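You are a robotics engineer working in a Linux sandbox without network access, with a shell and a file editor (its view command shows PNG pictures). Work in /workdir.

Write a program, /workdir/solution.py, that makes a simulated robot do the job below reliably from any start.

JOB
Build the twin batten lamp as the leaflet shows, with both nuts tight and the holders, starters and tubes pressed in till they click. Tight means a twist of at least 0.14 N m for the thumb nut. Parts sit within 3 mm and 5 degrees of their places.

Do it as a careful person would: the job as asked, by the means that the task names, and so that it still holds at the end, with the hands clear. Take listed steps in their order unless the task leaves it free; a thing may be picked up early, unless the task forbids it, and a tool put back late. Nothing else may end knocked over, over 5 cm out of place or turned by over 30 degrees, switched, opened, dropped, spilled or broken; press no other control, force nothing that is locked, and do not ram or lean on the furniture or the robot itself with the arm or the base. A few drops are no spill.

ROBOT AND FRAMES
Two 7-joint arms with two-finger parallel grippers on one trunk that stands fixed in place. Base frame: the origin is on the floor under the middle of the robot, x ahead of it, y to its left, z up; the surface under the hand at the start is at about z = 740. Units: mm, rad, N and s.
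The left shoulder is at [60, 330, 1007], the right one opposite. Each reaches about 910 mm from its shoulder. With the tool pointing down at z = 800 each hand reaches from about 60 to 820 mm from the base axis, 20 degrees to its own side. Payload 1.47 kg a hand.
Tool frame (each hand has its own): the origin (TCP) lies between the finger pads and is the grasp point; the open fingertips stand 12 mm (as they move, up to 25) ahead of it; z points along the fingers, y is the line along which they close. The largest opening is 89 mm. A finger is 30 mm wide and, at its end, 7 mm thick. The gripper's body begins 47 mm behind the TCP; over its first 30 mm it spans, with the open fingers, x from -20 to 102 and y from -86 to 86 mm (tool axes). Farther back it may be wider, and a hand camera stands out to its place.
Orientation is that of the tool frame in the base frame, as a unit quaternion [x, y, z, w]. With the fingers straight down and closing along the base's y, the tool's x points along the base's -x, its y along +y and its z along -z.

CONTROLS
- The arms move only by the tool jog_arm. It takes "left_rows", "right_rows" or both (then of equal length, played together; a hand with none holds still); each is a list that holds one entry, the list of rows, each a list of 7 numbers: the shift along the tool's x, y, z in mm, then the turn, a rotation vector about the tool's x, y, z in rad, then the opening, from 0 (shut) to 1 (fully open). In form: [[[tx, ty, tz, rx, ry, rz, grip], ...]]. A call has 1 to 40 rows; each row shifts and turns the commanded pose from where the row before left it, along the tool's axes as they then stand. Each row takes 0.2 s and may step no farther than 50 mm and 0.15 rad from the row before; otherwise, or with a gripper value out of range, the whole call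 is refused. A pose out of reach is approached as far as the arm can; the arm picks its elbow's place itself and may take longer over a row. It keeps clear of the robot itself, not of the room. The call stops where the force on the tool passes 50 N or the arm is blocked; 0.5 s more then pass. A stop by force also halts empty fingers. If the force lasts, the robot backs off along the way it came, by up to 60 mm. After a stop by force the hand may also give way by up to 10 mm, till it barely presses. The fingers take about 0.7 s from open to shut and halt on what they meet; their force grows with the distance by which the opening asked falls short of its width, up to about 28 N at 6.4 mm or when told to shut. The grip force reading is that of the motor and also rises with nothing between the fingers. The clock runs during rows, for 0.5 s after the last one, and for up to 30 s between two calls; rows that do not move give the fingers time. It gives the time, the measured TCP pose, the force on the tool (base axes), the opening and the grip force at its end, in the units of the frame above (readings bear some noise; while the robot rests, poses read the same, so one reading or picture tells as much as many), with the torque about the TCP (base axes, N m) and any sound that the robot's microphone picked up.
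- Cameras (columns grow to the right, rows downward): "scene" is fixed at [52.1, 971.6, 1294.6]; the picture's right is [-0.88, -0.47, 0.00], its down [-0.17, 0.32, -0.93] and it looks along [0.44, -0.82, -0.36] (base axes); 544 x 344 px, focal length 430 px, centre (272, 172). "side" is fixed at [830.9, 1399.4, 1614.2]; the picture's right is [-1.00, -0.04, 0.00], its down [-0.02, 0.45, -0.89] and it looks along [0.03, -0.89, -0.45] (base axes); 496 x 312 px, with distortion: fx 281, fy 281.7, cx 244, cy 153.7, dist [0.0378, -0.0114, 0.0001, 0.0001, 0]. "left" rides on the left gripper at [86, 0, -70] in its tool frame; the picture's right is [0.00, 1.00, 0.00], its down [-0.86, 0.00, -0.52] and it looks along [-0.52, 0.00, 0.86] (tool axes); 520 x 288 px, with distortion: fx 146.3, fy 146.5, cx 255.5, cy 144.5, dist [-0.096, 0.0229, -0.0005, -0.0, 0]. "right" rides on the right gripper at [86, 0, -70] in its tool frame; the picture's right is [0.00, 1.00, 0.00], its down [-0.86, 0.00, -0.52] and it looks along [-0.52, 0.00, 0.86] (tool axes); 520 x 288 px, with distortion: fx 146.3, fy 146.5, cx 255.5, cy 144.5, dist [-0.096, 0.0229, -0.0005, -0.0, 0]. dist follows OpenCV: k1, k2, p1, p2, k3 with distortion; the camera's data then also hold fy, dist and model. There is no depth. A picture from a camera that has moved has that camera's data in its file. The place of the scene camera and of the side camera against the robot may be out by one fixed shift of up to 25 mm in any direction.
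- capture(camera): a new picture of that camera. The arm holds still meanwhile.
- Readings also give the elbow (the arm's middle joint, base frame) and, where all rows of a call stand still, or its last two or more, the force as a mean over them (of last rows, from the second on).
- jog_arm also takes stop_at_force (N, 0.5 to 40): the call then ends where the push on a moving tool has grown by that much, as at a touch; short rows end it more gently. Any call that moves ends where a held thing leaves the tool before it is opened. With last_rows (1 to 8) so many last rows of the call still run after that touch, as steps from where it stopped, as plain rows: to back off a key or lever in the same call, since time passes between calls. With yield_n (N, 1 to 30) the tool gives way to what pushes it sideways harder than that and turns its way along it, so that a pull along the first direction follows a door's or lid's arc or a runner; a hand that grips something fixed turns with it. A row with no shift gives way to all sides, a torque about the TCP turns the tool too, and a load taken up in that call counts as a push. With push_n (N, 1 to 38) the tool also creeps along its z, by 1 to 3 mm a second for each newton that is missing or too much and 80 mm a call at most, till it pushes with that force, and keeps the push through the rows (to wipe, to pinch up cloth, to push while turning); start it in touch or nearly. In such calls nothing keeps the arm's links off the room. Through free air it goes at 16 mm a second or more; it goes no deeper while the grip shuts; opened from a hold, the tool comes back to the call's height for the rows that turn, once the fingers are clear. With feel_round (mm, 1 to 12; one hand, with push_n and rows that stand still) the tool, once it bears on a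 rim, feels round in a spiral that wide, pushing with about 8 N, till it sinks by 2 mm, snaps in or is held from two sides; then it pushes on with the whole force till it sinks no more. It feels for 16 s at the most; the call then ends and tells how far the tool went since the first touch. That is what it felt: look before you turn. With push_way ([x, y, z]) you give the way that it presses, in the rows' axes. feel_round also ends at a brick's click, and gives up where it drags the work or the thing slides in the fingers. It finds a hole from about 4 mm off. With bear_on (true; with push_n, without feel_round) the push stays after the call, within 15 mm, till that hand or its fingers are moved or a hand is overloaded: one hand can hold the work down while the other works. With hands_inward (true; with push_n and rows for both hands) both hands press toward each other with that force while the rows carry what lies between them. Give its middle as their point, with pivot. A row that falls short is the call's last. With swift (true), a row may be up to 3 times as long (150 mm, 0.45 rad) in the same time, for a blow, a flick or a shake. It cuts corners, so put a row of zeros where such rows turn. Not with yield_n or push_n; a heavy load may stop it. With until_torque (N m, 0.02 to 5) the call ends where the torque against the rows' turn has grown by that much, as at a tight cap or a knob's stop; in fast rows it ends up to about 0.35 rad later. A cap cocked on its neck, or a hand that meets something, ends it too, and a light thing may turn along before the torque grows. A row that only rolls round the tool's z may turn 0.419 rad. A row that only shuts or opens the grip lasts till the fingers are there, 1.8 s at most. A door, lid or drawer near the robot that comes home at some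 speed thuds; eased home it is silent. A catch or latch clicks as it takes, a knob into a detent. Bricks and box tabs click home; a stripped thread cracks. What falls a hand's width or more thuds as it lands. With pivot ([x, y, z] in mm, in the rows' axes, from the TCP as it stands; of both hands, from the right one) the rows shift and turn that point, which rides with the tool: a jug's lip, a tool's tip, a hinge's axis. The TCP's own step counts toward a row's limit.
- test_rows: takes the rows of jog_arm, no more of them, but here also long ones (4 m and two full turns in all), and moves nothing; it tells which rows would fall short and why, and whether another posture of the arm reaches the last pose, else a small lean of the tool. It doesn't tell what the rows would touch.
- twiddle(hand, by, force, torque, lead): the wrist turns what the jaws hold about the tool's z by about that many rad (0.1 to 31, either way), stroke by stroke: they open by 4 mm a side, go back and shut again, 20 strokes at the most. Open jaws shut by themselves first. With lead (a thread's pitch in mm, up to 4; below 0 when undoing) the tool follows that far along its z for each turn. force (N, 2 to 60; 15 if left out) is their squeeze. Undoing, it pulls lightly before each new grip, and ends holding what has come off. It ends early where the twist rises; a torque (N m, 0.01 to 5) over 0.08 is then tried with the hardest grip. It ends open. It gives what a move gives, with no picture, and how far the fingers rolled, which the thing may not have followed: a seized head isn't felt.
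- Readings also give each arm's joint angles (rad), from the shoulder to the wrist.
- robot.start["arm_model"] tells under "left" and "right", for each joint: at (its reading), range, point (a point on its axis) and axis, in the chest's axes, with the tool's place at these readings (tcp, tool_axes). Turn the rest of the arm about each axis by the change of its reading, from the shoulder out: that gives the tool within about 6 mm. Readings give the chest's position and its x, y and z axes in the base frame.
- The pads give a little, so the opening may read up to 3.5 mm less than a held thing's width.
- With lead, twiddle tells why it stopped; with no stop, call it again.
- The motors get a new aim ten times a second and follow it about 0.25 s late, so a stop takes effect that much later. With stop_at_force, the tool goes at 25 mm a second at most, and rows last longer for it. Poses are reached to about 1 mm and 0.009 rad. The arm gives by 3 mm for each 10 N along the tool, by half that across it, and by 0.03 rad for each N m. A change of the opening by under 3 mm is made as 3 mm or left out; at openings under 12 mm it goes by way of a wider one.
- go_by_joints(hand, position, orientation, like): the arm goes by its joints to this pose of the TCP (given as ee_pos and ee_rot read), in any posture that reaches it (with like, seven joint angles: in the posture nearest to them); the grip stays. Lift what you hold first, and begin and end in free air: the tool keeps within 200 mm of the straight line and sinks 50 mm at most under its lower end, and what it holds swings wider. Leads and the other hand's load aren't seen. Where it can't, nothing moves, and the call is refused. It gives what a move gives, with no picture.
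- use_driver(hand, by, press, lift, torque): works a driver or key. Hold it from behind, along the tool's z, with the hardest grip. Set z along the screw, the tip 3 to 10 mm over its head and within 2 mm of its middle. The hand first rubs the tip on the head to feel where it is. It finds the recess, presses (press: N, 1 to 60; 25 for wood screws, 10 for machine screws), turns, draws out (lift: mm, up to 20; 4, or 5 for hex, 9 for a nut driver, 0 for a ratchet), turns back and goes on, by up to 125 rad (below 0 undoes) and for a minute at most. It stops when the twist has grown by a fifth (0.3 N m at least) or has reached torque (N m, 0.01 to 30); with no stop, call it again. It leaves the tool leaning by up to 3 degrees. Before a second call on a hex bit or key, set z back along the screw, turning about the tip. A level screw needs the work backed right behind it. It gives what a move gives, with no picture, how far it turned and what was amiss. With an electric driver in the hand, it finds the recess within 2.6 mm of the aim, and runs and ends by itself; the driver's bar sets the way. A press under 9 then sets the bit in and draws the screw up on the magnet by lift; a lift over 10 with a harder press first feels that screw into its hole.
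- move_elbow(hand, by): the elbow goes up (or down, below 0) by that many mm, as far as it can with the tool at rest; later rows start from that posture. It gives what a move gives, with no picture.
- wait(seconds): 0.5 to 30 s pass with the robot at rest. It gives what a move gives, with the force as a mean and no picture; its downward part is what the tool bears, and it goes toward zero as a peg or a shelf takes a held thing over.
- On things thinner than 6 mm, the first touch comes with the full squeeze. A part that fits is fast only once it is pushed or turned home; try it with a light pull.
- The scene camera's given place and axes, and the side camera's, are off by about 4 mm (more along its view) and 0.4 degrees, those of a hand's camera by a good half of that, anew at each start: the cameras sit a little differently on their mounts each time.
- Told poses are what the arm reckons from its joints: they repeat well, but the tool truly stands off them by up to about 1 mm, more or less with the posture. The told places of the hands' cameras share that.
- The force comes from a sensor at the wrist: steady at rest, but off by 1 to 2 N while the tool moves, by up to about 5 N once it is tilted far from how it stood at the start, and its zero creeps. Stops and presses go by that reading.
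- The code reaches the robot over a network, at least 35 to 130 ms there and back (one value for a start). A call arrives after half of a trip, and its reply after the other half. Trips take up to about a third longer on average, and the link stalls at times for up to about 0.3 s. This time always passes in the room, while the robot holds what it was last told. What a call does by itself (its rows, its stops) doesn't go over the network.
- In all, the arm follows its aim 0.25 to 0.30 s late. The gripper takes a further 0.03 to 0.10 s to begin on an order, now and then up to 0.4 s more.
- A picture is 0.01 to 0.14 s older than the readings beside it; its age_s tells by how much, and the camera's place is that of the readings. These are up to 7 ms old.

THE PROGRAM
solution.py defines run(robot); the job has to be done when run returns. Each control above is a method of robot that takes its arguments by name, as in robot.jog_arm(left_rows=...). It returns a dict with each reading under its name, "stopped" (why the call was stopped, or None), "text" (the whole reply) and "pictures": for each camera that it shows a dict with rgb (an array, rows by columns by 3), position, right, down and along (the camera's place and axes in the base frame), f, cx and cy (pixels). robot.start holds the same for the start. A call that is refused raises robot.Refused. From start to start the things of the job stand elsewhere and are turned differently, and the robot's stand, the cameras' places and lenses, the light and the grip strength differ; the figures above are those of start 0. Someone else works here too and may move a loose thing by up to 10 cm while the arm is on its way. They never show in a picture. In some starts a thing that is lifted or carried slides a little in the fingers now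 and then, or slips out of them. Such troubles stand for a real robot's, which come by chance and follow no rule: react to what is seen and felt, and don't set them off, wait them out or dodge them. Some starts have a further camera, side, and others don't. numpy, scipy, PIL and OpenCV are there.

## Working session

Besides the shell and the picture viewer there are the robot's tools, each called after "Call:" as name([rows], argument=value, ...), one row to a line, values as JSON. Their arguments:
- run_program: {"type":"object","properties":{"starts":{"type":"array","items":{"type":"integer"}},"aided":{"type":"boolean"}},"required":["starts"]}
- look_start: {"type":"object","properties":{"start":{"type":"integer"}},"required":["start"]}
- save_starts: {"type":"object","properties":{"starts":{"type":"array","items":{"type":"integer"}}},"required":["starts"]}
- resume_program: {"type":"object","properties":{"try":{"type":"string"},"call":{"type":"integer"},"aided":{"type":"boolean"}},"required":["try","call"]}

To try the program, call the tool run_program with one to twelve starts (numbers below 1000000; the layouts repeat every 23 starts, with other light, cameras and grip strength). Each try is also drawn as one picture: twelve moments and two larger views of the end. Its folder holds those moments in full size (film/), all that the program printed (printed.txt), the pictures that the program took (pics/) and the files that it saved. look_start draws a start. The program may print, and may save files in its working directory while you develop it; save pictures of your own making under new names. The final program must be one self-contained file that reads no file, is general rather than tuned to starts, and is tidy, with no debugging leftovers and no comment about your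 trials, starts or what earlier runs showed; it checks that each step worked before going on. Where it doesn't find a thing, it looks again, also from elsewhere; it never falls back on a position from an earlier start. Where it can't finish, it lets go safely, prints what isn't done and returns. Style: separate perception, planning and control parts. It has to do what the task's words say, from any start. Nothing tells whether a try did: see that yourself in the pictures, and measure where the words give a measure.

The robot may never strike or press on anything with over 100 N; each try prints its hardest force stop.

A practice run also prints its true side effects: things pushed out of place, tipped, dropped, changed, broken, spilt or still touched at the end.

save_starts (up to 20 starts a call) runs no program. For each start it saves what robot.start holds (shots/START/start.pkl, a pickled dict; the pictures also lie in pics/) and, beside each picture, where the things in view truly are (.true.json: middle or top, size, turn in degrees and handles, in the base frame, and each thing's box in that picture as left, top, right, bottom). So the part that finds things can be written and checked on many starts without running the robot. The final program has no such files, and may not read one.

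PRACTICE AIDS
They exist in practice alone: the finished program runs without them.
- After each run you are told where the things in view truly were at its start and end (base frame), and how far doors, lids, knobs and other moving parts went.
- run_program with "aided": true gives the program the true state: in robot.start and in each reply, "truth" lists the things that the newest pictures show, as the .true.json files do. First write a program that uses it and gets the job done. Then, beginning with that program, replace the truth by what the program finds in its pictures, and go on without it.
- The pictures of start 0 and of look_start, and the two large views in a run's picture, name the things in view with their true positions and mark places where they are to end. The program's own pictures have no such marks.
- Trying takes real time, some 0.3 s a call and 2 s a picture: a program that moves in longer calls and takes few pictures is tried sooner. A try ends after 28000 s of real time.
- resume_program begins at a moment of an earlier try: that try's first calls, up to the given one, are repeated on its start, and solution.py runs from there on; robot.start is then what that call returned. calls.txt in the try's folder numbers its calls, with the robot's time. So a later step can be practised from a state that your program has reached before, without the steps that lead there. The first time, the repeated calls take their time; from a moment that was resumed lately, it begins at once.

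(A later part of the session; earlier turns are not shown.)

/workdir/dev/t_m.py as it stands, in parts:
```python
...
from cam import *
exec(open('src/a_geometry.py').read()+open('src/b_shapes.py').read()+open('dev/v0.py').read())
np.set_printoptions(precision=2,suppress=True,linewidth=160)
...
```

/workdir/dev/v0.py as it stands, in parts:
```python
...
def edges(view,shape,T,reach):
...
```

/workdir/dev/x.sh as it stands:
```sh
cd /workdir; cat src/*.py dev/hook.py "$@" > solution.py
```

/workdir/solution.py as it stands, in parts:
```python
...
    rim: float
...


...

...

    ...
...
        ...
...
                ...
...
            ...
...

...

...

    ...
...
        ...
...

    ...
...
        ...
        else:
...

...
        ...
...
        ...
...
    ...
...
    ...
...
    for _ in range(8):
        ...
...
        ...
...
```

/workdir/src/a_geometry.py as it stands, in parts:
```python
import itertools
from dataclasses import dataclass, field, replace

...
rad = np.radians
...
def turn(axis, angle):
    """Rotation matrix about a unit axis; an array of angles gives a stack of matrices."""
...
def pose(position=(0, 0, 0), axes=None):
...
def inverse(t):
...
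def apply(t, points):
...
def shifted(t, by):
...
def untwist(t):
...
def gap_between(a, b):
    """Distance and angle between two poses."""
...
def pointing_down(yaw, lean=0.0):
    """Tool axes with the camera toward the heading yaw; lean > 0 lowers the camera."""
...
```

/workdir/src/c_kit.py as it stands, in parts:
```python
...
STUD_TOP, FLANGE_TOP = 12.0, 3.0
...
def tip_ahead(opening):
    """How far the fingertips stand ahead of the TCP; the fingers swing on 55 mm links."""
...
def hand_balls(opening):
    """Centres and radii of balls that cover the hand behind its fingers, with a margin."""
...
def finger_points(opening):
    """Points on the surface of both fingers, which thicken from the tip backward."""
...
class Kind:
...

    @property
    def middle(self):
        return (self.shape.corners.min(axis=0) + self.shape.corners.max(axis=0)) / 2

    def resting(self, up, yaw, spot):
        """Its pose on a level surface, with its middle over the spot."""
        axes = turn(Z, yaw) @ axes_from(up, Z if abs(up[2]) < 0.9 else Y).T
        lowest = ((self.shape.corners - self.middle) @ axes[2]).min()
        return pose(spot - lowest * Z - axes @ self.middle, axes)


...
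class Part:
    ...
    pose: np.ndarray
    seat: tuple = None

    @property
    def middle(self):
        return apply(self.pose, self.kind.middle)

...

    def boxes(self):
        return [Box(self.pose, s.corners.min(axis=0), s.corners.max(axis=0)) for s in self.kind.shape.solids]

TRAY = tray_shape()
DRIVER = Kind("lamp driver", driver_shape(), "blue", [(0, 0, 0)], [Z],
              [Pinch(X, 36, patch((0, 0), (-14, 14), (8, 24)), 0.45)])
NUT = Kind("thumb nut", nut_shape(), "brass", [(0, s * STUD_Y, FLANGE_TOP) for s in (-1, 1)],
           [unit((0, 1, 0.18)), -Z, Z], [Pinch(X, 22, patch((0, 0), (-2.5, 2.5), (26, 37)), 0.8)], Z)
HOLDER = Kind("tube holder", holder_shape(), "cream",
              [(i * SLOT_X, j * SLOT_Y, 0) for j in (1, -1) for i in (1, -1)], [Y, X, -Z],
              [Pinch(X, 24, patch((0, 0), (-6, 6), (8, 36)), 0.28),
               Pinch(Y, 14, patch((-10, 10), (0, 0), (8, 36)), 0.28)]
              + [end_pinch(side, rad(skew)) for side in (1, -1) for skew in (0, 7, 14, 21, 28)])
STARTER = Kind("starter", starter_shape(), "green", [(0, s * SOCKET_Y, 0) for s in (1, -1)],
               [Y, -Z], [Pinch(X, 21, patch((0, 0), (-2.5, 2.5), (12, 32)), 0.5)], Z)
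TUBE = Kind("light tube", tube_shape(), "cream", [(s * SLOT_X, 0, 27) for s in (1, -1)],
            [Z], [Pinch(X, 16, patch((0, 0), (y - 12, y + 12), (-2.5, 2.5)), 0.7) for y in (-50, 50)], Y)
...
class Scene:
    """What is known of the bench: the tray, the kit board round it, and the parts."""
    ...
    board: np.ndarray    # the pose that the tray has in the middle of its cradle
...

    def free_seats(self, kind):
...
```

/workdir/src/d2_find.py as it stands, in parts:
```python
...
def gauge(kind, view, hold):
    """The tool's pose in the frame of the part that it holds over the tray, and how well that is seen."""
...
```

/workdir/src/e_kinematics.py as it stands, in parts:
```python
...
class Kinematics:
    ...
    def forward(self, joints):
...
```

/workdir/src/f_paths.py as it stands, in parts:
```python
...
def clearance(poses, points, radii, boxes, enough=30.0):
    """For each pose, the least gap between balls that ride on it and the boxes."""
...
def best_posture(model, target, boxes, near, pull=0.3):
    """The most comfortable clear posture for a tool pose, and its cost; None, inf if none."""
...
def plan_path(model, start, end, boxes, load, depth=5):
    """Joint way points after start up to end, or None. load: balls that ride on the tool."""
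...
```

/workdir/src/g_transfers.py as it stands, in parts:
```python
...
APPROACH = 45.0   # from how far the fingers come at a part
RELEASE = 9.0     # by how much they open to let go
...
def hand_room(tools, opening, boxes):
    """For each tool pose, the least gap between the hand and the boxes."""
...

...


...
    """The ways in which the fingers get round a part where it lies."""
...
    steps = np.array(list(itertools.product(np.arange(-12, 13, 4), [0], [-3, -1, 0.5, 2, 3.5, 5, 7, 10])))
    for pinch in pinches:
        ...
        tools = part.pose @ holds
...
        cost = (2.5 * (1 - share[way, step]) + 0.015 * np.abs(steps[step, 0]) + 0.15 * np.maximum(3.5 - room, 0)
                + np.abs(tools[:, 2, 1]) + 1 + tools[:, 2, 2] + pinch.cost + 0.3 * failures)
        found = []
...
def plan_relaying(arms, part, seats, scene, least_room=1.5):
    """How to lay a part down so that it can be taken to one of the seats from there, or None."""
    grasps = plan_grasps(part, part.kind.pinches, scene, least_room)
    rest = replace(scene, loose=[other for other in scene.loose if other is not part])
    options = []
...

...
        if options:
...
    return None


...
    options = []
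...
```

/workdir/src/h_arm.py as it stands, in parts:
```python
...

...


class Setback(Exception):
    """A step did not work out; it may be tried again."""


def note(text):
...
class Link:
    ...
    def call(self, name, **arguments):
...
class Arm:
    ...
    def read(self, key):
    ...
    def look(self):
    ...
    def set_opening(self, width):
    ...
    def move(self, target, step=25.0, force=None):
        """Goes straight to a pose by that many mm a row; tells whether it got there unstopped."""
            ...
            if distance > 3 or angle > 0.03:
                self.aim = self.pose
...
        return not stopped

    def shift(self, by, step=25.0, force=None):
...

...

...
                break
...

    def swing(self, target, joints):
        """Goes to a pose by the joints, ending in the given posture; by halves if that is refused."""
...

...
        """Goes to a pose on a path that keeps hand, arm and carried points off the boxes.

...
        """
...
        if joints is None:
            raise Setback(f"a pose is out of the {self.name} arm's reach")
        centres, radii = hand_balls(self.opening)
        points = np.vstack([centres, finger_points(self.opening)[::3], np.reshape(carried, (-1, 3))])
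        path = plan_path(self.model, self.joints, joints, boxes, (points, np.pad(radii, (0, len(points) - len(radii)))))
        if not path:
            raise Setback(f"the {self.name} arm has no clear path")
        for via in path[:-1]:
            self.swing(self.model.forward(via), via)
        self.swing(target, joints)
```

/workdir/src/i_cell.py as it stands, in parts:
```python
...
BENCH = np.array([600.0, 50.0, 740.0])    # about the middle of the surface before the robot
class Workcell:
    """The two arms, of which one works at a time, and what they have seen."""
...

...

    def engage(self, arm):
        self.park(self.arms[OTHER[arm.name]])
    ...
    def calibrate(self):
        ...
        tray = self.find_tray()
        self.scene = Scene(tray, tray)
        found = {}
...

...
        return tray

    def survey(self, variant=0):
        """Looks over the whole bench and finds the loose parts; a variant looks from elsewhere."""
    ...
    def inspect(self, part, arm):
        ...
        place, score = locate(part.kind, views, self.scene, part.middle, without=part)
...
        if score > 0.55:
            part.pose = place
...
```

```bash
cd /workdir && python - <<'EOF'
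import re
def sub(p,a,b):
    s=open(p).read(); assert a in s,(p,a); open(p,'w').write(s.replace(a,b))
# arm
s=open('src/h_arm.py').read()
s=s[:s.index('    def settle(')]+s[s.index('    def swing('):]
s=s[:s.index('    def travel(')]+'''    def travel(self, target, boxes, onward=None, carried=()):
        """Goes to a pose on a path that keeps hand, arm and carried points off the boxes.

        It ends in a posture that also suits the onward pose.
        """
        joints, _ = best_posture(self.model, target if onward is None else onward, boxes, self.joints)
        if joints is not None and onward is not None:
            joints, _ = best_posture(self.model, target, boxes, joints, pull=5)
        if joints is None:
            raise Setback(f"a pose is out of the {self.name} arm's reach")
        centres, radii = hand_balls(self.opening)
        points = np.vstack([centres, finger_points(self.opening)[::3], np.reshape(carried, (-1, 3))])
        path = plan_path(self.model, self.joints, joints, boxes, (points, np.pad(radii, (0, len(points) - len(radii)))))
        if not path:
            raise Setback(f"the {self.name} arm has no clear path")
        for via in path[:-1]:
            self.swing(self.model.forward(via), via)
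        self.swing(target, joints)
'''
s=s.replace('''    def boxes(self):
        """The arm and''','''    @property
    def holds(self):
        return self.grip == 0 and self.opening > 2

    @property
    def push(self):
        return self.read("wrist_force")[2]

    def boxes(self):
        """The arm and''')
s=s.replace('''                self.aim = self.pose
        return not stopped''','''                self.aim = self.pose
            if "left the tool" in stopped:
                raise Setback(f"the {self.name} hand lost its part")
        return not stopped''')
s=s.replace('''    def swing(self''','''    def lower(self, depth, step=1.2):
        """Sinks by that much at most, till it touches; tells whether it did."""
        return not self.shift(-depth * Z, step, TOUCH)

    def press(self, most):
        """Pushes down, harder by steps, till something clicks; tells whether it did, and eases off."""
        clicks, idle = self.link.clicks, min(self.push, 3)
        for _ in range(16):
            lacking = (most if self.link.clicks == clicks else min(most, 18)) - (self.push - idle)
            if lacking < 1.5 or not self.shift(-np.clip(lacking / 2.5, 1, 4) * Z, step=1.5):
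                break
        self.shift(max(self.pose[2, 3] - self.aim[2, 3] - 1, 0) * Z, step=4)
        return self.link.clicks > clicks

    def swing(self''')
s=s.replace('''

class Setback''','''
TOUCH = 4.0    # N at which a move ends as a touch


class Setback''')
open('src/h_arm.py','w').write(s)

sub('src/c_kit.py','''    loose: list
    fitted: list
''','''    loose: list = field(default_factory=list)
    fitted: list = field(default_factory=list)
    failed: list = field(default_factory=list)    # tool poses of the grasps that came to nothing
''')
sub('src/a_geometry.py','import dataclass','import dataclass, field, replace')
sub('src/g_transfers.py','''def plan_grasps(part, pinches, boxes, least_room):
    """The ways in which the fingers get round a part where it lies."""
    grasps = []
''','''def failures_near(tools, failed):
    """For each tool pose, how many grasps much like it have failed."""
    return sum((np.linalg.norm(tools[:, :3, 3] - tool[:3, 3], axis=1) < 20)
               & (np.sum(tools[:, :3, :3] * tool[:3, :3], axis=(1, 2)) > 2.95) for tool in failed)


def plan_grasps(part, pinches, scene, least_room):
    """The ways in which the fingers get round a part where it lies."""
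    boxes, grasps = scene.boxes(without=part), []
''')
sub('src/g_transfers.py','''        room = hand_room(tools, pinch.width, boxes)
        wanted = (room >= least_room) & (clearance(tools, *hand_balls(pinch.width), part.boxes(), 1.0) > 0)
''','''        room, failures = hand_room(tools, pinch.width, boxes), failures_near(tools, scene.failed)
        wanted = (room >= least_room) & (failures < 2)
        wanted &= clearance(tools, *hand_balls(pinch.width), part.boxes(), 1.0) > 0
''')
sub('src/g_transfers.py',"tools[:, 2, 2] + pinch.cost)","tools[:, 2, 2] + pinch.cost + 0.3 * failures)")
sub('src/g_transfers.py',"plan_grasps(part, pinches, scene.boxes(without=part), least_room)","plan_grasps(part, pinches, scene, least_room)")
sub('src/g_transfers.py',"plan_grasps(part, part.kind.pinches, scene.boxes(without=part), least_room)","plan_grasps(part, part.kind.pinches, scene, least_room)")
sub('src/g_transfers.py',"Scene(scene.tray, scene.board, [other for other in scene.loose if other is not part], scene.fitted)","replace(scene, loose=[other for other in scene.loose if other is not part])")
open('src/g_transfers.py','a').write('''

def plan_next(arms, parts, scene):
    """The next transfer for one of these parts: straight to a seat if that can be done."""
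    seats = scene.free_seats(parts[0].kind)
    for least_room, planner in itertools.product((1.5, 0.4), (plan_fitting, plan_relaying)):
        options = list(filter(None, (planner(arms, part, seats, scene, least_room) for part in parts)))
        if options:
            return min(options, key=lambda transfer: transfer.cost)
    return None


def plan_from_above(arms, point, opening, boxes, roll_room=0.0):
    """The arm and the upright tool pose that put the fingertips at a point; None if there is none."""
    options = []
    for arm, yaw in itertools.product(arms, rad(np.arange(0, 360, 15))):
        tool = pose(point + tip_ahead(opening) * Z, pointing_down(yaw))
        joints, cost = best_posture(arm.model, tool, boxes, arm.joints, pull=0.1)
        if joints is not None and clearance(tool[None], *hand_balls(opening), boxes)[0] > 3:
            options.append((cost + roll_room * abs(joints[6] - arm.model.range[6].mean()), arm, tool))
    return min(options, key=lambda option: option[0])[1:] if options else None
''')
sub('src/i_cell.py','Scene(tray, tray, [], [])','Scene(tray, tray)')
sub('src/i_cell.py','''    def engage(self''','''    def free(self, arm):
        """Sets down whatever the hand still holds, and lifts the hand clear."""
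        if arm.grip == 0:
            arm.set_opening(0)
        if arm.holds:
            arm.lower(arm.pose[2, 3] - BENCH[2], step=4)
            arm.set_opening(arm.opening + RELEASE)
        if arm.pose[2, 3] < BENCH[2] + 110:
            arm.shift((BENCH[2] + 120 - arm.pose[2, 3]) * Z, force=15)

    def engage(self''')
sub('src/i_cell.py','''    def survey(self''','''    def tray_in(self, view, held=()):
        """The tray's pose as one view from close by shows it."""
        covers = [part.cover for part in (*self.scene.fitted, *self.scene.loose, *held)]
        tray, score = fit(TRAY, [view], self.scene.tray, (2, 2, 0.5, 1e-5, 1e-5, 0.01), (5, 3, 2), covers)
        log("tray", round(score, 2), untwist(inverse(self.scene.tray) @ tray)[[0, 1, 2, 5]])
        if score < 0.55:
            raise Setback("the tray is not where it was")
        return tray

    def survey(self''')
sub('src/i_cell.py','''        note(f"{part.kind.name} near {np.round(part.middle)} seen with score {score:.2f}")
''','''        log(f"{part.kind.name} near {np.round(part.middle)} seen with score {score:.2f}")
''')
EOF
cat > src/j_skills.py <<'EOF'


# ======================================================================================
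# Control: taking, fitting and tightening the parts
# ======================================================================================

TIGHT = 0.22    # N m to which the thumb nuts are turned


@dataclass
class Entry:
    """Heights of a part over its seat: where it bears on the rim, and between which it has gone in."""
    rim: float
    lowest: float
    highest: float
    beside: tuple = None    # the way to a level face next to the seat, on which its height can be felt
    clicks: bool = True


ENTRIES = {DRIVER: Entry(STUD_TOP, -4, 3, clicks=False),
           NUT: Entry(STUD_TOP - FLANGE_TOP, 2, 7.2, (11, 0, 0), clicks=False),
           HOLDER: Entry(9, -2, 8.1, (0, 13, 0)),
           STARTER: Entry(8, -2, 5.5, (0, 7, 0)),
           TUBE: Entry(17, -4, 9)}


class Handling:
    """Carries out one transfer, and checks each step of it."""

    def __init__(self, cell, transfer):
        self.cell, self.scene, self.arm = cell, cell.scene, transfer.arm
        self.part, self.grasp, self.goal, self.seat = transfer.part, transfer.grasp, transfer.goal, transfer.seat
        self.kind, self.hold, self.entry = self.part.kind, self.grasp.hold, ENTRIES[self.part.kind]

    @property
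    def held(self):
        return Part(self.kind, self.arm.pose @ inverse(self.hold))

    def carry_out(self):
        log("==", self.kind.name, self.arm.name, self.seat, round(self.grasp.width), round(self.grasp.opening), self.part.middle)
        self.cell.engage(self.arm)
        self.scene.failed.append(self.part.pose @ self.hold)
        self.pick()
        try:
            self.arm.shift(50 * Z)
            self.check_grip()
            if self.seat:
                self.fit()
            else:
                self.lay_down(self.scene.tray @ self.goal)
        except Setback:
            self.put_back()
            raise
        self.scene.failed.pop()

    def pick(self):
        arm, part, tool = self.arm, self.part, self.part.pose @ self.hold
        arm.set_opening(self.grasp.opening)
        arm.travel(tool @ pose(-APPROACH * Z), self.cell.boxes(arm), tool)
        tag("pre", self.kind.name, part.pose)
        place, score = fit(self.kind.shape, [arm.look()], part.pose, (1.5, 1.5, 0.2, 0.01, 0.01, 0.03), (4, 3, 2),
                           self.scene.covers(part), about=pose(self.kind.middle, part.pose[:3, :3].T))
        log("pre", round(score, 2), apply(place, self.kind.middle) - part.middle)
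        if score < 0.3:
            raise Setback(f"the {self.kind.name} is not where it was")
        tool = place @ self.hold
        if not arm.move(tool, step=5, force=6):
            log("blocked", apply(inverse(tool), arm.pose[:3, 3]))
            if gap_between(arm.pose, tool)[0] > 3:
                arm.move(arm.aim @ pose(-20 * Z))
                raise Setback(f"the fingers do not get round the {self.kind.name}")
            arm.move(arm.aim @ pose(-0.8 * Z))
        arm.set_opening(0)
        self.hold = shifted(self.hold, self.hold[:3, :3] @ (apply(inverse(tool), arm.pose[:3, 3]) * (1, 0, 1)))
        if abs(arm.opening - self.grasp.width) > 3.5:
            arm.set_opening(max(self.grasp.opening, arm.opening + 4))
            raise Setback(f"the fingers missed the {self.kind.name}")

    def check_grip(self):
        if abs(self.arm.opening - self.grasp.width) > 4:
            raise Setback(f"the {self.kind.name} has slipped")

    def carry(self, place, by):
        """Brings the part to a pose near its place."""
        tool = place @ self.hold
        outline = np.vstack([edges[::12, 0] for edges in self.kind.shape.edges])
        self.arm.travel(shifted(tool, by), self.cell.boxes(self.arm, self.part), tool, apply(inverse(self.hold), outline))
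        self.check_grip()

    def let_go(self):
        self.arm.set_opening(self.arm.opening + RELEASE)
        self.arm.shift(55 * Z, step=15)

    def lay_down(self, place):
        self.carry(place, 45 * Z)
        if not (self.arm.lower(36, step=5) or self.arm.lower(20, step=1.5)):
            raise Setback(f"there is nothing to lay the {self.kind.name} on")
        log("laid", round(self.held.pose[2, 3] - place[2, 3], 1))
        self.part.pose = place
        self.let_go()

    def put_back(self):
        if self.arm.grip == 0:
            self.arm.set_opening(0)
            self.arm.shift(30 * Z)
            if abs(self.arm.opening - self.grasp.width) < 4:
                self.lay_down(self.part.pose)

    def fit(self):
        for _ in range(2):
            self.measure_hold()
            place = self.hover()
            if self.enter(place):
                break
            self.arm.shift(40 * Z, step=10)
        else:
            raise Setback(f"the {self.kind.name} does not go into its seat")
        self.part.fast = self.arm.press(34) if self.entry.clicks else self.kind is DRIVER
        log("pressed", self.part.fast, self.held.pose[:3, 3] - place[:3, 3])
        self.part.pose, self.part.seat = self.scene.tray @ self.goal, self.seat
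        self.scene.loose.remove(self.part)
        self.scene.fitted.append(self.part)
        self.let_go()

    def measure_hold(self):
        """Sees how the part sits in the fingers, against a plain piece of the tray."""
        place = self.scene.tray @ self.goal
        sight = place[:3, 3] - (place @ self.hold @ self.arm.camera.mount)[:3, 3]
        by = 55 * Z
        if self.entry.beside:
            plain = apply(self.scene.tray, np.copysign((40, 105, 0), self.seat))
            by = plain - place[:3, 3] + 60 * sight / sight[2]
        self.carry(place, by)
        tag("hover", self.kind.name, self.hold)
        hold, score = gauge(self.kind, self.arm.look(), self.hold)
        log("gauge", round(score, 2), untwist(self.hold @ inverse(hold)) * [1, 1, 1, 57, 57, 57])
        room = hand_room((place @ hold)[None], self.grasp.width + RELEASE, self.scene.boxes(self.part))[0]
        if score < 0.35 or room < 0.5:
            raise Setback(f"the {self.kind.name} sits badly in the fingers")
        self.hold = hold

    def hover(self):
        """Brings the part close over its seat; gives the seat's pose as it is seen from there."""
        tool = self.scene.tray @ self.goal @ self.hold
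        self.arm.move(shifted(tool, (self.arm.aim[2, 3] - tool[2, 3]) * Z))
        if not self.arm.move(shifted(tool, (self.entry.rim + 10) * Z), step=5, force=6):
            raise Setback(f"something is in the way of the {self.kind.name}")
        tag("seat", self.kind.name, self.hold)
        return self.cell.tray_in(self.arm.look(), [self.held]) @ self.goal

    def touch(self, place, aside):
        """Lowers the part, that far aside of its place, till it touches; gives its height over the place."""
        start = shifted(place @ self.hold, self.scene.tray[:3, :3] @ aside + (self.entry.rim + 4) * Z)
        rise = start[2, 3] - self.arm.aim[2, 3]
        if rise > 0:
            self.arm.shift(rise * Z, step=4)
        self.arm.move(shifted(start, max(-rise, 0) * Z), step=3)
        self.arm.lower(self.entry.rim + 12 + max(-rise, 0))
        self.check_grip()
        log("touch", np.array(aside), self.held.pose[:3, 3] - place[:3, 3])
        return self.held.pose[2, 3] - place[2, 3]

    def enter(self, place):
        """Feels for the seat, in a widening spiral of touches; tells whether the part has gone in."""
        entry = self.entry
        if entry.beside:
            sides = np.outer((1, -1), entry.beside)
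            tools = np.array([shifted(place @ self.hold, self.scene.tray[:3, :3] @ side) for side in sides])
            side = sides[np.argmax(hand_room(tools, self.grasp.width, self.scene.boxes(self.part)))]
            self.hold = shifted(self.hold, (self.touch(place, side) + self.kind.shape.corners[:, 2].min()) * Z)
        return any(entry.lowest < self.touch(place, 0.9 * np.sqrt(k) * turn(Z, 2.4 * k) @ X) < entry.highest
                   for k in range(14))


def come_down_on(cell, point, opening, roll_room=0.0):
    """Brings a hand upright over a point of the tray; gives the arm and the pose with its fingertips there."""
    plan = plan_from_above(cell.arms.values(), apply(cell.scene.tray, point), opening, cell.scene.boxes(), roll_room)
    if plan is None:
        raise Setback("no hand gets over the part")
    arm, tool = plan
    cell.engage(arm).set_opening(opening)
    arm.travel(shifted(tool, 40 * Z), cell.boxes(arm), tool)
    tag("above")
    return arm, cell.tray_in(arm.look()) @ inverse(cell.scene.tray) @ tool


def tighten(cell, nut):
    """Runs a nut down its stud till the twist rises, and tries it again to see that it stays."""
    arm, tool = come_down_on(cell, np.add(nut.seat, 32 * Z), 40, roll_room=1.0)
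    if not arm.move(tool, step=5, force=6):
        raise Setback("the fingers do not get round the thumb nut")
    for _ in range(8):
        reading = cell.link.call("twiddle", hand=arm.name, by=31, force=15, torque=TIGHT, lead=0.8)
        arm.aim, arm.grip = arm.pose, arm.opening
        log("twiddle", reading["fingers rolled"], reading["stopped"], arm.pose[:3, 3] - tool[:3, 3], arm.joints)
        nut.fast = "torque asked" in (reading["stopped"] or "") and abs(reading["fingers rolled"]) < 0.5
        if nut.fast:
            break
    arm.set_opening(40)
    arm.shift(50 * Z, step=15)


def press_home(cell, part):
    """Presses on a part with shut fingers, where it has not clicked in the hand."""
    top = part.kind.shape.corners[:, 2].max()
    for along in (0, 125, -125) if part.kind is TUBE else (0,):
        arm, tool = come_down_on(cell, np.add(part.seat, (0, along, top)), 0)
        if arm.move(shifted(tool, 12 * Z), step=5, force=TOUCH):
            arm.lower(20)
        part.fast = arm.press(44)
        log("pressed home", part.fast, arm.pose[:3, 3] - tool[:3, 3])
        arm.shift(45 * Z, step=15)
        if part.fast:
            break
EOF
cat > src/k_job.py <<'EOF'


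# ======================================================================================
# The job, in the leaflet's order
# ======================================================================================

STEPS = (DRIVER, NUT, HOLDER, STARTER, TUBE)
PATIENCE = 12    # setbacks in a row after which a step is given up


class Job:
    def __init__(self, robot):
        self.cell, self.surveys = Workcell(robot), 0

    def persist(self, action, *arguments):
        """Repeats an action, after a new look round, till it works out."""
        for attempt in range(PATIENCE):
            try:
                if attempt:
                    self.recover()
                return action(*arguments)
            except Setback as setback:
                note(f"Setback: {setback}.")
                log("SETBACK", setback)
        raise Setback("too many setbacks in a row")

    def recover(self):
        for arm in self.cell.arms.values():
            self.cell.free(arm)
        if self.surveys:
            self.survey()

    def survey(self):
        self.surveys += 1
        tag("survey")
        self.cell.survey(self.surveys - 1)

    def build(self):
        tag("cal")
        self.persist(self.cell.calibrate)
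        dev_cal(self.cell)
        self.persist(self.survey)
        for kind in STEPS:
            while self.missing(kind):
                self.persist(self.add, kind)
            note(f"Fitted: {len(kind.seats)} x {kind.name}.")

    def missing(self, kind):
        fitted = self.cell.scene.fitted if self.cell.scene else []
        return len(kind.seats) - sum(part.kind is kind and part.fast for part in fitted)

    def add(self, kind):
        """Brings one more part of this kind into its seat, and makes it fast there."""
        for _ in range(5):
            part = next((part for part in self.cell.scene.fitted if not part.checked), None)
            if part:
                return self.secure(part)
            Handling(self.cell, self.next_transfer(kind)).carry_out()
        raise Setback(f"no {kind.name} comes to lie as needed")

    def next_transfer(self, kind):
        """Chooses a part, looks at it afresh and plans for it as it then lies."""
        scene, arms = self.cell.scene, list(self.cell.arms.values())
        parts = [part for part in scene.loose if part.kind is kind]
        if not parts:
            raise Setback(f"no {kind.name} is to be seen")
        transfer = plan_next(arms, parts, scene)
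        tag("inspect")
        if transfer and not self.cell.inspect(transfer.part, transfer.arm):
            raise Setback(f"the {kind.name} is not where it was")
        transfer = transfer and plan_next(arms, [transfer.part], scene)
        if not transfer:
            raise Setback(f"the fingers can get at no {kind.name}")
        return transfer

    def secure(self, part):
        self.cell.check(part)
        if not part.fast:
            (tighten if part.kind is NUT else press_home)(self.cell, part)
            self.cell.check(part)
        if not part.fast:
            raise Setback(f"the {part.kind.name} is not fast")
        part.checked = True

    def finish(self):
        """Lets go, takes the hands away and tells what is not done."""
        for action, arm in itertools.product((self.cell.free, self.cell.park), self.cell.arms.values()):
            try:
                action(arm)
            except Setback as setback:
                note(f"Setback: {setback}.")
        undone = [f"{self.missing(kind)} x {kind.name}" for kind in STEPS if self.missing(kind)]
        note(f"Not done: {', '.join(undone)}." if undone else "The lamp is built.")


def run(robot):
    job = Job(robot)
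    try:
        job.build()
    except Setback as setback:
        note(f"Giving up: {setback}.")
    finally:
        job.finish()
EOF
cat >> src/i_cell.py <<'EOF'

    def check(self, part):
        """Looks whether a part stands in its seat; if it does not, it counts as lost."""
        arm = min(self.arms.values(), key=lambda arm: np.linalg.norm(arm.pose[:3, 3] - part.middle))
        tag("check", part.kind.name, part.pose)
        views = [arm.look()]
        arm.move(shifted(arm.aim, 20 * Z) @ pose(30 * Y))
        views.append(arm.look())
        covers = [other.cover for other in self.scene.fitted if other is not part]
        place, score = fit(part.kind.shape, views, part.pose, (1.5, 1.5, 3, 0.02, 0.02, 0.02), (4, 3, 2, 2), covers, True)
        log("check", round(score, 2), place[:3, 3] - part.pose[:3, 3], dev_truth(part))
EOF
cat > dev/hook.py <<'EOF'

# ---- development hook ----
import pickle, time, traceback
np.set_printoptions(precision=2, suppress=True, linewidth=200)
class Spy:
    def __init__(s, r):
        s.r=r; s.Refused=r.Refused; s.start=r.start; s.last=r.start; s.n=0; s.truth=r.start.get('truth'); s.tag=''; s.log=open('spy.txt','w'); s.log2=open('log.txt','w'); s.t0=time.time()
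    def __getattr__(s, name):
        def f(**k):
            s.n+=1
            try: r=getattr(s.r,name)(**k)
            except s.Refused as e: print(s.n,name,'REFUSED',e,file=s.log,flush=True); raise
            if name=='capture':
                h=k['camera']; d=dict(r['pictures'][h]); d['read']={a:v for a,v in s.last.items() if a not in('pictures','arm_model')}; d['truth']=s.truth=r.get('truth'); d['hand']=h; d['tag']=s.tag
                pickle.dump(d,open(f'cap_{s.n:04d}.pkl','wb')); print(s.n,'capture',h,file=s.log,flush=True)
            else:
                s.last=r; h=k.get('hand') or ('left' if 'left_rows' in k else 'right')
                o={a:v for a,v in k.items() if a not in('hand','position','orientation','like') and 'rows' not in a}
                if 'like' in k: o['dq']=round(float(np.abs(np.array(k['like'])-r[h+'_joint angles']).max()),2); o['q']=r[h+'_joint angles']
                x=[x[:140] for x in r['text'].split('chest axes')[1].split('\n')[1:] if 'head pan' not in x]
                print(s.n,name[:4],h[0],r['time'],'rt%d'%(time.time()-s.t0),r[h+'_ee_pos'],'F',r[h+'_wrist_force'],'w',r[h+'_opening'],o or '',x or '',file=s.log,flush=True)
                for y in x:
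                    if 'heard' in y and y.strip()!='heard: snap': log('SOUND',y)
            return r
        return f
def log(*a): print(SPY.n,'t%d'%SPY.last['time'],*a,file=SPY.log2,flush=True)
def tag(*a): SPY.tag=a if len(a)>1 else a[0]
def dev_truth(part):
    T=[t for t in SPY.truth or [] if t['name']==part.kind.name]
    if T: t=min(T,key=lambda t:np.linalg.norm(np.array(t['centre'])-part.middle)); return t['centre'],t['yaw'],t['tilt']
def dev_cal(cell):
    for h,a in cell.arms.items(): pickle.dump((a.camera.__dict__,shifted(cell.scene.tray,-a.offset)),open(f'cal_{h}.pkl','wb'))
real_run=run
def run(robot):
    global SPY
    SPY=Spy(robot)
    try: real_run(SPY)
    except Exception: log('CRASH',traceback.format_exc()); raise
    finally: log('END real %d'%(time.time()-SPY.t0))
EOF
sed -i "s/v.n=int(f\[-7:-4\])/v.n=int(f.split('_')[-1][:-4])/" dev/dv.py
cat >> dev/dv.py <<'EOF'
def log(*a): pass
def tag(*a): pass
EOF
sh dev/x.sh && python -c "import solution" && df -h /workdir | tail -1
```

```text
/dev/vda        252G  2.4G   79G   3% /
```

```bash
cd /workdir && python - <<'EOF'
def sub(p,a,b):
    s=open(p).read(); assert a in s,(p,a); open(p,'w').write(s.replace(a,b))
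sub('src/c_kit.py','''    seat: tuple = None

''','''    seat: tuple = None
    fast: bool = False       # it has clicked home, or is tight
    checked: bool = False    # and has been seen in its seat after that

''')
EOF
cat > dev/ed.py <<'EOF'
def sub(p,a,b):
    p='/workdir/'+p; s=open(p).read(); assert s.count(a)>=1,(p,a); open(p,'w').write(s.replace(a,b))
def cut(p,a,b,new=''):
    p='/workdir/'+p; s=open(p).read(); i=s.index(a); j=s.index(b,i+1) if b else len(s); open(p,'w').write(s[:i]+new+s[j:])
EOF
sh dev/x.sh && python -c "import solution"
```

```text
(no output)
```

Call:
run_program(starts=[0,7,9,4], aided=true)

```text
start 0: the program ran to its end; ended at 1320 s after 702 calls; force stops 0; side effects: none; picture: runs/014_start0/film.png
truly, at the start (base frame, mm): lamp driver middle [416.0, 386.0, 764.0], turned 149.0 degrees; thumb nut middle [584.0, 476.0, 764.0], turned 110.0 degrees; thumb nut middle [620.0, 369.0, 764.0], turned 58.0 degrees; tube holder middle [404.0, -128.0, 747.0], turned 40.0 degrees; tube holder middle [441.0, -359.0, 761.0], turned 124.0 degrees; tube holder middle [461.0, -311.0, 761.0], turned 52.0 degrees; tube holder middle [421.0, -169.0, 747.0], turned -89.0 degrees; starter middle [648.0, -281.0, 765.0], turned -117.0 degrees; starter middle [686.0, -190.0, 765.0], turned -141.0 degrees; light tube middle [668.0, 60.0, 770.0], turned -90.0 degrees; light tube middle [720.0, 60.0, 770.0], turned -90.0 degrees; batten tray middle [545.0, 60.0, 767.0], turned -90.0 degrees; batten kit board middle [600.0, 60.0, 755.0], turned -90.0 degrees
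truly, at the end (base frame, mm): lamp driver middle [546.0, 59.0, 781.0], turned 90.0 degrees; thumb nut middle [546.0, 114.0, 790.0], turned 63.0 degrees; thumb nut middle [546.0, 6.0, 790.0], turned -129.0 degrees; tube holder middle [500.0, 213.0, 783.0], turned 90.0 degrees; tube holder middle [500.0, -93.0, 783.0], turned -90.0 degrees; tube holder middle [592.0, -93.0, 783.0], turned -91.0 degrees; tube holder middle [592.0, 213.0, 783.0], turned 89.0 degrees; starter middle [546.0, 172.0, 781.0], turned -89.0 degrees; starter middle [546.0, -52.0, 781.0], turned 90.0 degrees; light tube middle [592.0, 60.0, 795.0], turned -90.0 degrees; light tube middle [500.0, 60.0, 795.0], turned -90.0 degrees
Fitted: 1 x lamp driver.
Fitted: 2 x thumb nut.
Fitted: 4 x tube holder.
Setback: the starter does not go into its seat.
Fitted: 2 x starter.
Fitted: 2 x light tube.
The lamp is built.

start 7: the program ran to its end; ended at 1346 s after 719 calls; force stops 0; side effects: none; picture: runs/014_start7/film.png
truly, at the start (base frame, mm): lamp driver middle [561.0, 406.0, 767.0], turned 92.0 degrees; thumb nut middle [635.0, 418.0, 764.0], turned -176.0 degrees; thumb nut middle [705.0, 338.0, 764.0], turned 155.0 degrees; tube holder middle [588.0, -208.0, 761.0], turned -90.0 degrees; tube holder middle [507.0, -336.0, 761.0], turned 113.0 degrees; tube holder middle [443.0, -57.0, 747.0], turned -117.0 degrees; tube holder middle [496.0, -163.0, 761.0], turned -54.0 degrees; starter middle [718.0, -202.0, 765.0], turned 134.0 degrees; starter middle [677.0, -312.0, 765.0], turned 130.0 degrees; light tube middle [718.0, 60.0, 770.0], turned -90.0 degrees; light tube middle [770.0, 60.0, 770.0], turned -90.0 degrees
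truly, at the end (base frame, mm): lamp driver middle [595.0, 59.0, 781.0], turned -90.0 degrees; thumb nut middle [595.0, 114.0, 790.0], turned 52.0 degrees; thumb nut middle [595.0, 6.0, 790.0], turned -143.0 degrees; tube holder middle [642.0, -93.0, 783.0], turned 90.0 degrees; tube holder middle [550.0, -94.0, 783.0], turned -90.0 degrees; tube holder middle [550.0, 212.0, 783.0], turned -91.0 degrees; tube holder middle [641.0, 213.0, 783.0], turned 89.0 degrees; starter middle [595.0, 172.0, 781.0], turned 90.0 degrees; starter middle [596.0, -52.0, 781.0], turned 90.0 degrees; light tube middle [641.0, 60.0, 795.0], turned -90.0 degrees; light tube middle [549.0, 59.0, 795.0], turned -90.0 degrees
Fitted: 1 x lamp driver.
Fitted: 2 x thumb nut.
Setback: the right arm was stopped: stopped (right hand): the held thing left the tool; the commanded pose is now the measured one.
Fitted: 4 x tube holder.
Setback: the starter does not go into its seat.
Fitted: 2 x starter.
Fitted: 2 x light tube.
The lamp is built.

start 9: the program ran to its end; ended at 2268 s after 1393 calls; force stops 30, the hardest at 52 N; side effects: none; picture: runs/014_start9/film.png
truly, at the start (base frame, mm): lamp driver middle [556.0, 326.0, 767.0], turned -105.0 degrees; thumb nut middle [730.0, 292.0, 763.0], turned 6.0 degrees; thumb nut middle [647.0, 254.0, 763.0], turned -172.0 degrees; tube holder middle [497.0, -117.0, 761.0], turned -163.0 degrees; tube holder middle [459.0, -185.0, 752.0], turned -179.0 degrees; tube holder middle [525.0, -412.0, 761.0], turned -141.0 degrees; tube holder middle [467.0, -235.0, 747.0], turned -75.0 degrees; starter middle [736.0, -306.0, 764.0], turned -139.0 degrees; starter middle [596.0, -365.0, 764.0], turned 77.0 degrees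; light tube middle [718.0, 10.0, 770.0], turned -90.0 degrees; light tube middle [770.0, 10.0, 770.0], turned -90.0 degrees; batten tray middle [595.0, 10.0, 767.0], turned -90.0 degrees; batten kit board middle [650.0, 10.0, 755.0], turned -90.0 degrees
truly, at the end (base frame, mm): lamp driver middle [600.0, 7.0, 781.0], turned 90.0 degrees; thumb nut middle [600.0, -47.0, 790.0], turned -128.0 degrees; thumb nut middle [600.0, 61.0, 790.0], turned 89.0 degrees; tube holder middle [646.0, 160.0, 783.0], turned 89.0 degrees; tube holder middle [554.0, 160.0, 782.0], turned 90.0 degrees; tube holder middle [554.0, -146.0, 783.0], turned -91.0 degrees; tube holder middle [647.0, -146.0, 783.0], turned -90.0 degrees; starter middle [600.0, 119.0, 781.0], turned -89.0 degrees; starter middle [600.0, -105.0, 781.0], turned -91.0 degrees; light tube middle [554.0, 7.0, 795.0], turned -90.0 degrees; light tube middle [774.0, 8.0, 770.0], turned -90.0 degrees
Fitted: 1 x lamp driver.
Fitted: 2 x thumb nut.
Fitted: 4 x tube holder.
Setback: the starter is not fast.
Fitted: 2 x starter.
Setback: the light tube is not fast.
Setback: the light tube is not fast.
Setback: the light tube is not fast.
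Setback: the light tube is not fast.
Setback: the light tube is not fast.
Setback: the light tube is not fast.
Setback: the light tube is not fast.
Setback: the light tube is not fast.
Setback: the light tube is not fast.
Setback: the light tube is not fast.
Setback: the light tube is not fast.
Setback: the light tube is not fast.
Giving up: too many setbacks in a row.
Not done: 2 x light tube.

start 4: the program ran to its end; ended at 2079 s after 1067 calls; force stops 0; side effects: none; picture: runs/014_start4/film.png
truly, at the start (base frame, mm): lamp driver middle [449.0, 39.0, 759.0], turned -76.0 degrees; thumb nut middle [689.0, 266.0, 764.0], turned 80.0 degrees; thumb nut middle [663.0, 370.0, 764.0], turned 32.0 degrees; tube holder middle [459.0, -57.0, 747.0], turned -89.0 degrees; tube holder middle [519.0, -246.0, 761.0], turned 14.0 degrees; tube holder middle [452.0, -279.0, 747.0], turned 121.0 degrees; tube holder middle [456.0, -246.0, 747.0], turned 157.0 degrees; starter middle [609.0, -247.0, 765.0], turned 165.0 degrees; starter middle [717.0, -281.0, 765.0], turned 116.0 degrees; light tube middle [718.0, -40.0, 770.0], turned -90.0 degrees; light tube middle [770.0, -40.0, 770.0], turned -90.0 degrees; batten tray middle [595.0, -40.0, 767.0], turned -90.0 degrees; batten kit board middle [650.0, -40.0, 755.0], turned -90.0 degrees
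truly, at the end (base frame, mm): lamp driver middle [596.0, -40.0, 781.0], turned -90.0 degrees; thumb nut middle [596.0, 14.0, 790.0], turned 92.0 degrees; thumb nut middle [596.0, -94.0, 790.0], turned -126.0 degrees; tube holder middle [642.0, 113.0, 783.0], turned 92.0 degrees; tube holder middle [550.0, -193.0, 783.0], turned -90.0 degrees; tube holder middle [550.0, 113.0, 783.0], turned 91.0 degrees; tube holder middle [642.0, -193.0, 783.0], turned -90.0 degrees; starter middle [596.0, -152.0, 781.0], turned 92.0 degrees; starter middle [596.0, 72.0, 781.0], turned -91.0 degrees; light tube middle [550.0, -40.0, 795.0], turned 90.0 degrees; light tube middle [642.0, -40.0, 795.0], turned -90.0 degrees
Fitted: 1 x lamp driver.
Setback: a pose is out of the left arm's reach.
Setback: a pose is out of the left arm's reach.
Setback: a pose is out of the left arm's reach.
Setback: the thumb nut does not go into its seat.
Setback: a pose is out of the left arm's reach.
Fitted: 2 x thumb nut.
Fitted: 4 x tube holder.
Setback: the starter is not where it was.
Setback: the starter is not where it was.
Setback: the right arm has no clear path.
Setback: the fingers can get at no starter.
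Fitted: 2 x starter.
Fitted: 2 x light tube.
The lamp is built.
```

```bash
cd /workdir && grep -v "seen with" runs/014_start0/log.txt | cut -c1-150
```

```text
84 t117 == lamp driver left (0, 0, 0) 36 54 [415.67 386.08 763.18]
87 t123 pre 0.87 [ 0.15 -0.03  0.1 ]
93 t134 gauge 0.81 [-0.25  0.44  0.66  0.14  0.28  0.07]
96 t138 tray 0.97 [ 0.4  -0.41 -0.38 -0.  ]
98 t144 touch [0. 0. 0.] [ 0.2  -0.95 -0.02]
98 t144 pressed True [ 0.2  -0.95 -0.02]
103 t148 check 0.81 [ 0.69 -1.18  0.02] ([545.0, 59.0, 781.0], 90.0, 0)
108 t154 == thumb nut left (0, 54.0, 3.0) 22 40 [583.78 476.42 764.8 ]
111 t159 pre 0.68 [ 0.96 -1.64 -0.03]
117 t167 gauge 0.93 [ 0.14 -0.36  0.01  0.18  0.05  0.06]
120 t171 tray 0.98 [ 0.12 -0.28 -0.52  0.  ]
122 t177 touch [11  0  0] [10.79 -1.12  1.32]
125 t182 touch [0. 0. 0.] [-0.46 -0.76  8.78]
128 t186 touch [-0.66  0.61  0.  ] [-0.66 -0.56  8.88]
131 t190 touch [ 0.11 -1.27  0.  ] [ 0.18 -2.62  8.8 ]
134 t194 touch [0.95 1.24 0.  ] [0.53 0.51 8.09]
137 t198 touch [-1.77 -0.31  0.  ] [-1.76 -2.06  8.78]
140 t202 touch [ 1.7  -1.08  0.  ] [ 1.38 -2.52  8.8 ]
143 t207 touch [-0.57  2.13  0.  ] [-0.77  0.61  4.69]
143 t207 pressed False [-0.77  0.61  4.69]
148 t210 check 0.88 [-0.38 -1.07  3.14] ([545.0, 114.0, 795.0], 80.0, 0)
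152 t217 tray 0.97 [-0.25 -0.4  -0.43  0.  ]
154 t281 twiddle 19.024 None [-1.16  0.09 -2.02] [-0.34  0.55  0.84  1.95 -0.54  0.88 -3.06]
155 t357 twiddle 18.186 the twist at the wrist rose to the torque asked for [-1.36 -0.21 -2.92] [-0.2   0.47  0.67  1.98 -0.41  0.82 -2.38]
156 t368 twiddle 0.017 the twist at the wrist rose to the torque asked for [-1.16 -0.11 -3.12] [-0.22  0.48  0.7   1.98 -0.43  0.82 -2.5 ]
161 t372 check 0.91 [-1.63 -0.46  0.46] ([544.0, 114.0, 790.0], 63.0, 0)
166 t377 == thumb nut left (0, -54.0, 3.0) 22 40 [616.92 371.   763.43]
169 t381 pre 0.86 [-0.73 -1.5  -0.01]
176 t393 gauge 0.9 [ 0.    0.57 -0.4   1.42 -0.04 -0.  ]
179 t398 tray 0.98 [-0.18  0.22  0.07  0.  ]
181 t405 touch [-11   0   0] [-11.4   -0.07   1.47]
184 t409 touch [0. 0. 0.] [0.23 0.48 8.86]
187 t413 touch [-0.66  0.61  0.  ] [-0.8   0.72  8.9 ]
190 t418 touch [ 0.11 -1.27  0.  ] [-0.14 -1.3   4.56]
190 t418 pressed False [-0.14 -1.3   4.56]
195 t422 check 0.8 [-0.17 -0.21  4.26] ([545.0, 6.0, 795.0], -103.0, 0)
199 t427 tray 0.96 [ 0.21 -0.09 -0.56  0.  ]
201 t492 twiddle 19.024 None [-0.95 -0.31 -2.89] [-0.01  0.68  0.73  1.71 -0.55  0.97 -2.91]
202 t562 twiddle 18.85 None [ 0.45 -0.31 -5.29] [-0.04  0.7   0.76  1.71 -0.58  0.97 -2.89]
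203 t582 twiddle 0.175 the twist at the wrist rose to the torque asked for [ 0.15 -0.01 -4.89] [ 0.36  0.56  0.26  1.73 -0.19  0.87 -0.35]
208 t586 check 0.9 [ 0.78 -0.85  0.77] ([545.0, 6.0, 790.0], -129.0, 0)
214 t594 == tube holder right (-46.0, -153.0, 0) 24 42 [ 440.83 -357.84  759.89]
217 t600 pre 0.78 [0.52 1.3  0.05]
224 t612 gauge 0.79 [ 0.08  0.3   0.05 -0.77  0.21 -1.27]
227 t616 tray 0.96 [ 0.04  0.29 -0.15  0.  ]
229 t621 touch [ 0 13  0] [ 0.06 14.06  7.74]
232 t625 touch [0. 0. 0.] [-0.14  0.76  8.44]
235 t629 touch [-0.66  0.61  0.  ] [-0.68  0.9   8.76]
238 t633 touch [ 0.11 -1.27  0.  ] [0.07 0.56 6.4 ]
244 t640 pressed True [ 0.31  0.73 -0.14]
249 t644 check 0.66 [ 0.09  0.65 -1.71] ([500.0, -93.0, 783.0], -90.0, 0)
254 t649 == tube holder right (46.0, -153.0, 0) 24 42 [ 461.34 -310.6   761.51]
257 t655 pre 0.73 [-0.54 -1.05 -0.08]
263 t666 gauge 0.7 [ 0.03 -0.43  0.05 -1.67 -0.14 -0.86]
266 t669 tray 0.95 [ 0.1   0.56 -0.17  0.  ]
268 t674 touch [ 0 13  0] [ 1.05 13.36 10.52]
271 t679 touch [0. 0. 0.] [1.15 0.56 8.2 ]
274 t683 touch [-0.66  0.61  0.  ] [0.75 1.26 7.9 ]
281 t692 pressed True [0.69 1.03 0.15]
286 t695 check 0.58 [0.84 1.42 1.21] ([592.0, -92.0, 783.0], -91.0, 2)
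292 t704 == tube holder right None 47 58 [ 404.09 -126.96  747.14]
296 t714 pre 0.91 [ 0.09 -0.22 -0.02]
302 t727 laid 0.8
311 t742 == tube holder left (-46.0, 153.0, 0) 24 42 [356.07  59.19 746.98]
315 t748 pre 0.66 [-0.23 -0.52 -0.06]
321 t757 gauge 0.71 [ 0.13 -0.34 -0.09 -0.04  0.05  0.7 ]
324 t760 tray 0.97 [-0.43 -0.11 -0.74  0.  ]
326 t765 touch [ 0 13  0] [ 0.43 11.93  9.03]
329 t770 touch [0. 0. 0.] [ 0.68 -1.17  7.4 ]
334 t776 pressed True [ 0.28 -1.16  0.33]
339 t780 check 0.6 [ 0.24 -1.1  -0.37] ([499.0, 213.0, 783.0], 90.0, 1)
347 t792 == tube holder left None 47 65 [ 421.98 -169.31  746.75]
351 t800 pre 0.78 [ 0.43  0.01 -0.03]
357 t813 laid 2.7
364 t821 == tube holder left (46.0, 153.0, 0) 24 42 [354.34  61.22 746.99]
367 t827 pre 0.72 [ 1.04  0.48 -0.07]
373 t837 gauge 0.72 [ 0.06 -0.83 -0.56 -0.81  0.14 -0.14]
376 t840 tray 0.96 [-0.13 -0.14 -0.96  0.  ]
378 t845 touch [ 0 13  0] [-0.07 12.57  8.97]
381 t850 touch [0. 0. 0.] [ 0.63 -0.33  7.2 ]
387 t857 pressed True [ 0.59 -0.49 -0.05]
392 t862 check 0.58 [ 0.23 -0.41 -0.97] ([592.0, 213.0, 783.0], 89.0, 0)
398 t872 == starter right (0, 112.0, 0) 21 39 [ 646.66 -281.49  765.25]
402 t879 pre 0.42 [-0.77  0.4  -0.05]
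409 t891 gauge 0.79 [ 0.29 -1.56 -0.06  1.05  0.26 -1.3 ]
412 t894 tray 0.99 [-0.15  0.13  0.02  0.  ]
414 t899 touch [0 7 0] [0.64 5.98 9.65]
417 t904 touch [0. 0. 0.] [-0.01 -0.47  2.92]
426 t915 pressed False [0.05 0.49 2.39]
431 t919 check 0.48 [-0.21 -0.23  2.35] ([546.0, 172.0, 783.0], -89.0, 0)
436 t928 tray 0.98 [ 0.4  -0.44 -0.4   0.  ]
442 t939 pressed home True [ 0.52  0.24 -0.12]
446 t942 check 0.59 [ 0.56 -0.61 -0.22] ([546.0, 172.0, 781.0], -89.0, 0)
452 t953 == starter right None 21 39 [ 684.3  -190.6   764.44]
455 t963 pre 0.6 [ 0.21 -0.78 -0.02]
462 t976 laid 3.0
471 t987 == starter right (0, -112.0, 0) 21 39 [355.78  60.68 750.61]
476 t998 pre 0.36 [-0.1   0.35 -0.01]
482 t1010 gauge 0.75 [-0.15  0.75  0.25  0.58 -0.01  1.02]
485 t1014 tray 0.97 [ 0.72  0.25 -0.14  0.  ]
487 t1018 touch [0 7 0] [ 0.52  6.19 11.81]
490 t1022 touch [0. 0. 0.] [ 0.48 -0.74  7.97]
493 t1026 touch [-0.66  0.61  0.  ] [-0.52  0.23  7.86]
496 t1030 touch [ 0.11 -1.27  0.  ] [ 0.48 -1.94  7.77]
499 t1034 touch [0.95 1.24 0.  ] [1.38 0.36 7.87]
502 t1038 touch [-1.77 -0.31  0.  ] [-1.52 -1.04  7.87]
505 t1043 touch [ 1.7  -1.08  0.  ] [ 1.58 -1.74  7.87]
508 t1047 touch [-0.57  2.13  0.  ] [-0.12  1.76  7.97]
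511 t1051 touch [-1.1  -2.11  0.  ] [-1.22 -2.74  7.87]
514 t1055 touch [2.39 0.87 0.  ] [2.88 0.56 7.27]
517 t1059 touch [-2.5   1.03  0.  ] [-2.52  1.16  7.27]
520 t1063 touch [ 1.21 -2.58  0.  ] [ 1.18 -2.87  7.06]
523 t1068 touch [0.89 2.85 0.  ] [0.48 3.13 6.96]
526 t1072 touch [-2.7  -1.56  0.  ] [-3.22 -1.47  7.26]
529 t1076 touch [ 3.17 -0.7   0.  ] [3.28 0.03 7.16]
532 t1079 gauge 0.72 [-0.09 -0.1   0.44 -0.06 -0.03  1.72]
535 t1083 tray 0.97 [0.39 0.28 0.07 0.  ]
537 t1087 touch [0 7 0] [0.19 6.65 7.41]
540 t1091 touch [0. 0. 0.] [-0.01 -0.15  8.1 ]
543 t1095 touch [-0.66  0.61  0.  ] [-0.51  0.55  8.  ]
546 t1098 touch [ 0.11 -1.27  0.  ] [ 0.   -1.26  7.99]
549 t1102 touch [0.95 1.24 0.  ] [1.29 0.55 8.  ]
552 t1106 touch [-1.77 -0.31  0.  ] [-1.41 -0.25  7.8 ]
555 t1110 touch [ 1.7  -1.08  0.  ] [ 1.75 -1.19  8.02]
558 t1114 touch [-0.57  2.13  0.  ] [-0.4   1.14  7.99]
561 t1118 touch [-1.1  -2.11  0.  ] [-0.31 -3.15  8.1 ]
564 t1122 touch [2.39 0.87 0.  ] [ 2.39 -0.25  7.9 ]
567 t1126 touch [-2.5   1.03  0.  ] [-2.71 -0.45  8.1 ]
570 t1130 touch [ 1.21 -2.58  0.  ] [ 1.3  -3.66  7.99]
573 t1134 touch [0.89 2.85 0.  ] [1.3  1.24 7.89]
576 t1138 touch [-2.7  -1.56  0.  ] [-2.61 -2.95  8.  ]
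579 t1142 touch [ 3.17 -0.7   0.  ] [ 3.59 -2.15  7.8 ]
587 t1156 laid 0.2
589 t1159 SETBACK the starter does not go into its seat
614 t1193 == starter left (0, -112.0, 0) 21 39 [355.84  61.27 750.81]
620 t1206 pre 0.5 [ 1.23 -1.43 -0.01]
626 t1215 gauge 0.78 [ 0.26  0.32  0.37  1.49 -0.47 -0.9 ]
629 t1219 tray 0.92 [ 1.3  -0.09 -0.44  0.  ]
631 t1224 touch [ 0 -7  0] [ 0.15 -8.09  6.91]
634 t1229 touch [0. 0. 0.] [ 0.25 -0.49  1.6 ]
641 t1238 SOUND heard: pop
641 t1238 pressed True [-0.45 -1.79 -0.4 ]
646 t1242 check 0.72 [0.21 1.04 5.62] ([546.0, -52.0, 781.0], 90.0, 0)
651 t1248 == light tube left (46.0, 0, 27) 16 34 [668.67  57.95 769.45]
654 t1253 pre 0.88 [-0.16  0.26  0.02]
659 t1259 gauge 0.77 [ 0.08  0.17 -2.04  2.01 -0.04 -0.04]
662 t1262 tray 0.96 [ 1.19  0.   -0.43  0.  ]
664 t1268 touch [0. 0. 0.] [ 0.59 -0.96  0.16]
668 t1274 pressed True [-0.21 -2.56  0.46]
673 t1277 check 0.85 [ 1.32 -0.31 -0.44] ([592.0, 60.0, 795.0], -90.0, 13)
678 t1282 == light tube left (-46.0, 0, 27) 16 34 [720.74  60.14 768.28]
681 t1289 pre 0.91 [-0.28 -1.24 -0.01]
686 t1296 gauge 0.56 [ 0.5  -0.01 -1.8   2.33  0.03  0.78]
689 t1299 tray 0.95 [-0.   -0.34  0.03 -0.  ]
691 t1305 touch [0. 0. 0.] [ 1.39 -0.57  1.43]
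696 t1312 pressed True [ 1.18 -1.67 -1.57]
701 t1316 check 0.62 [ 0.74 -0.56 -4.03] ([500.0, 60.0, 795.0], -90.0, 2)
702 t1319 END real 1954
```

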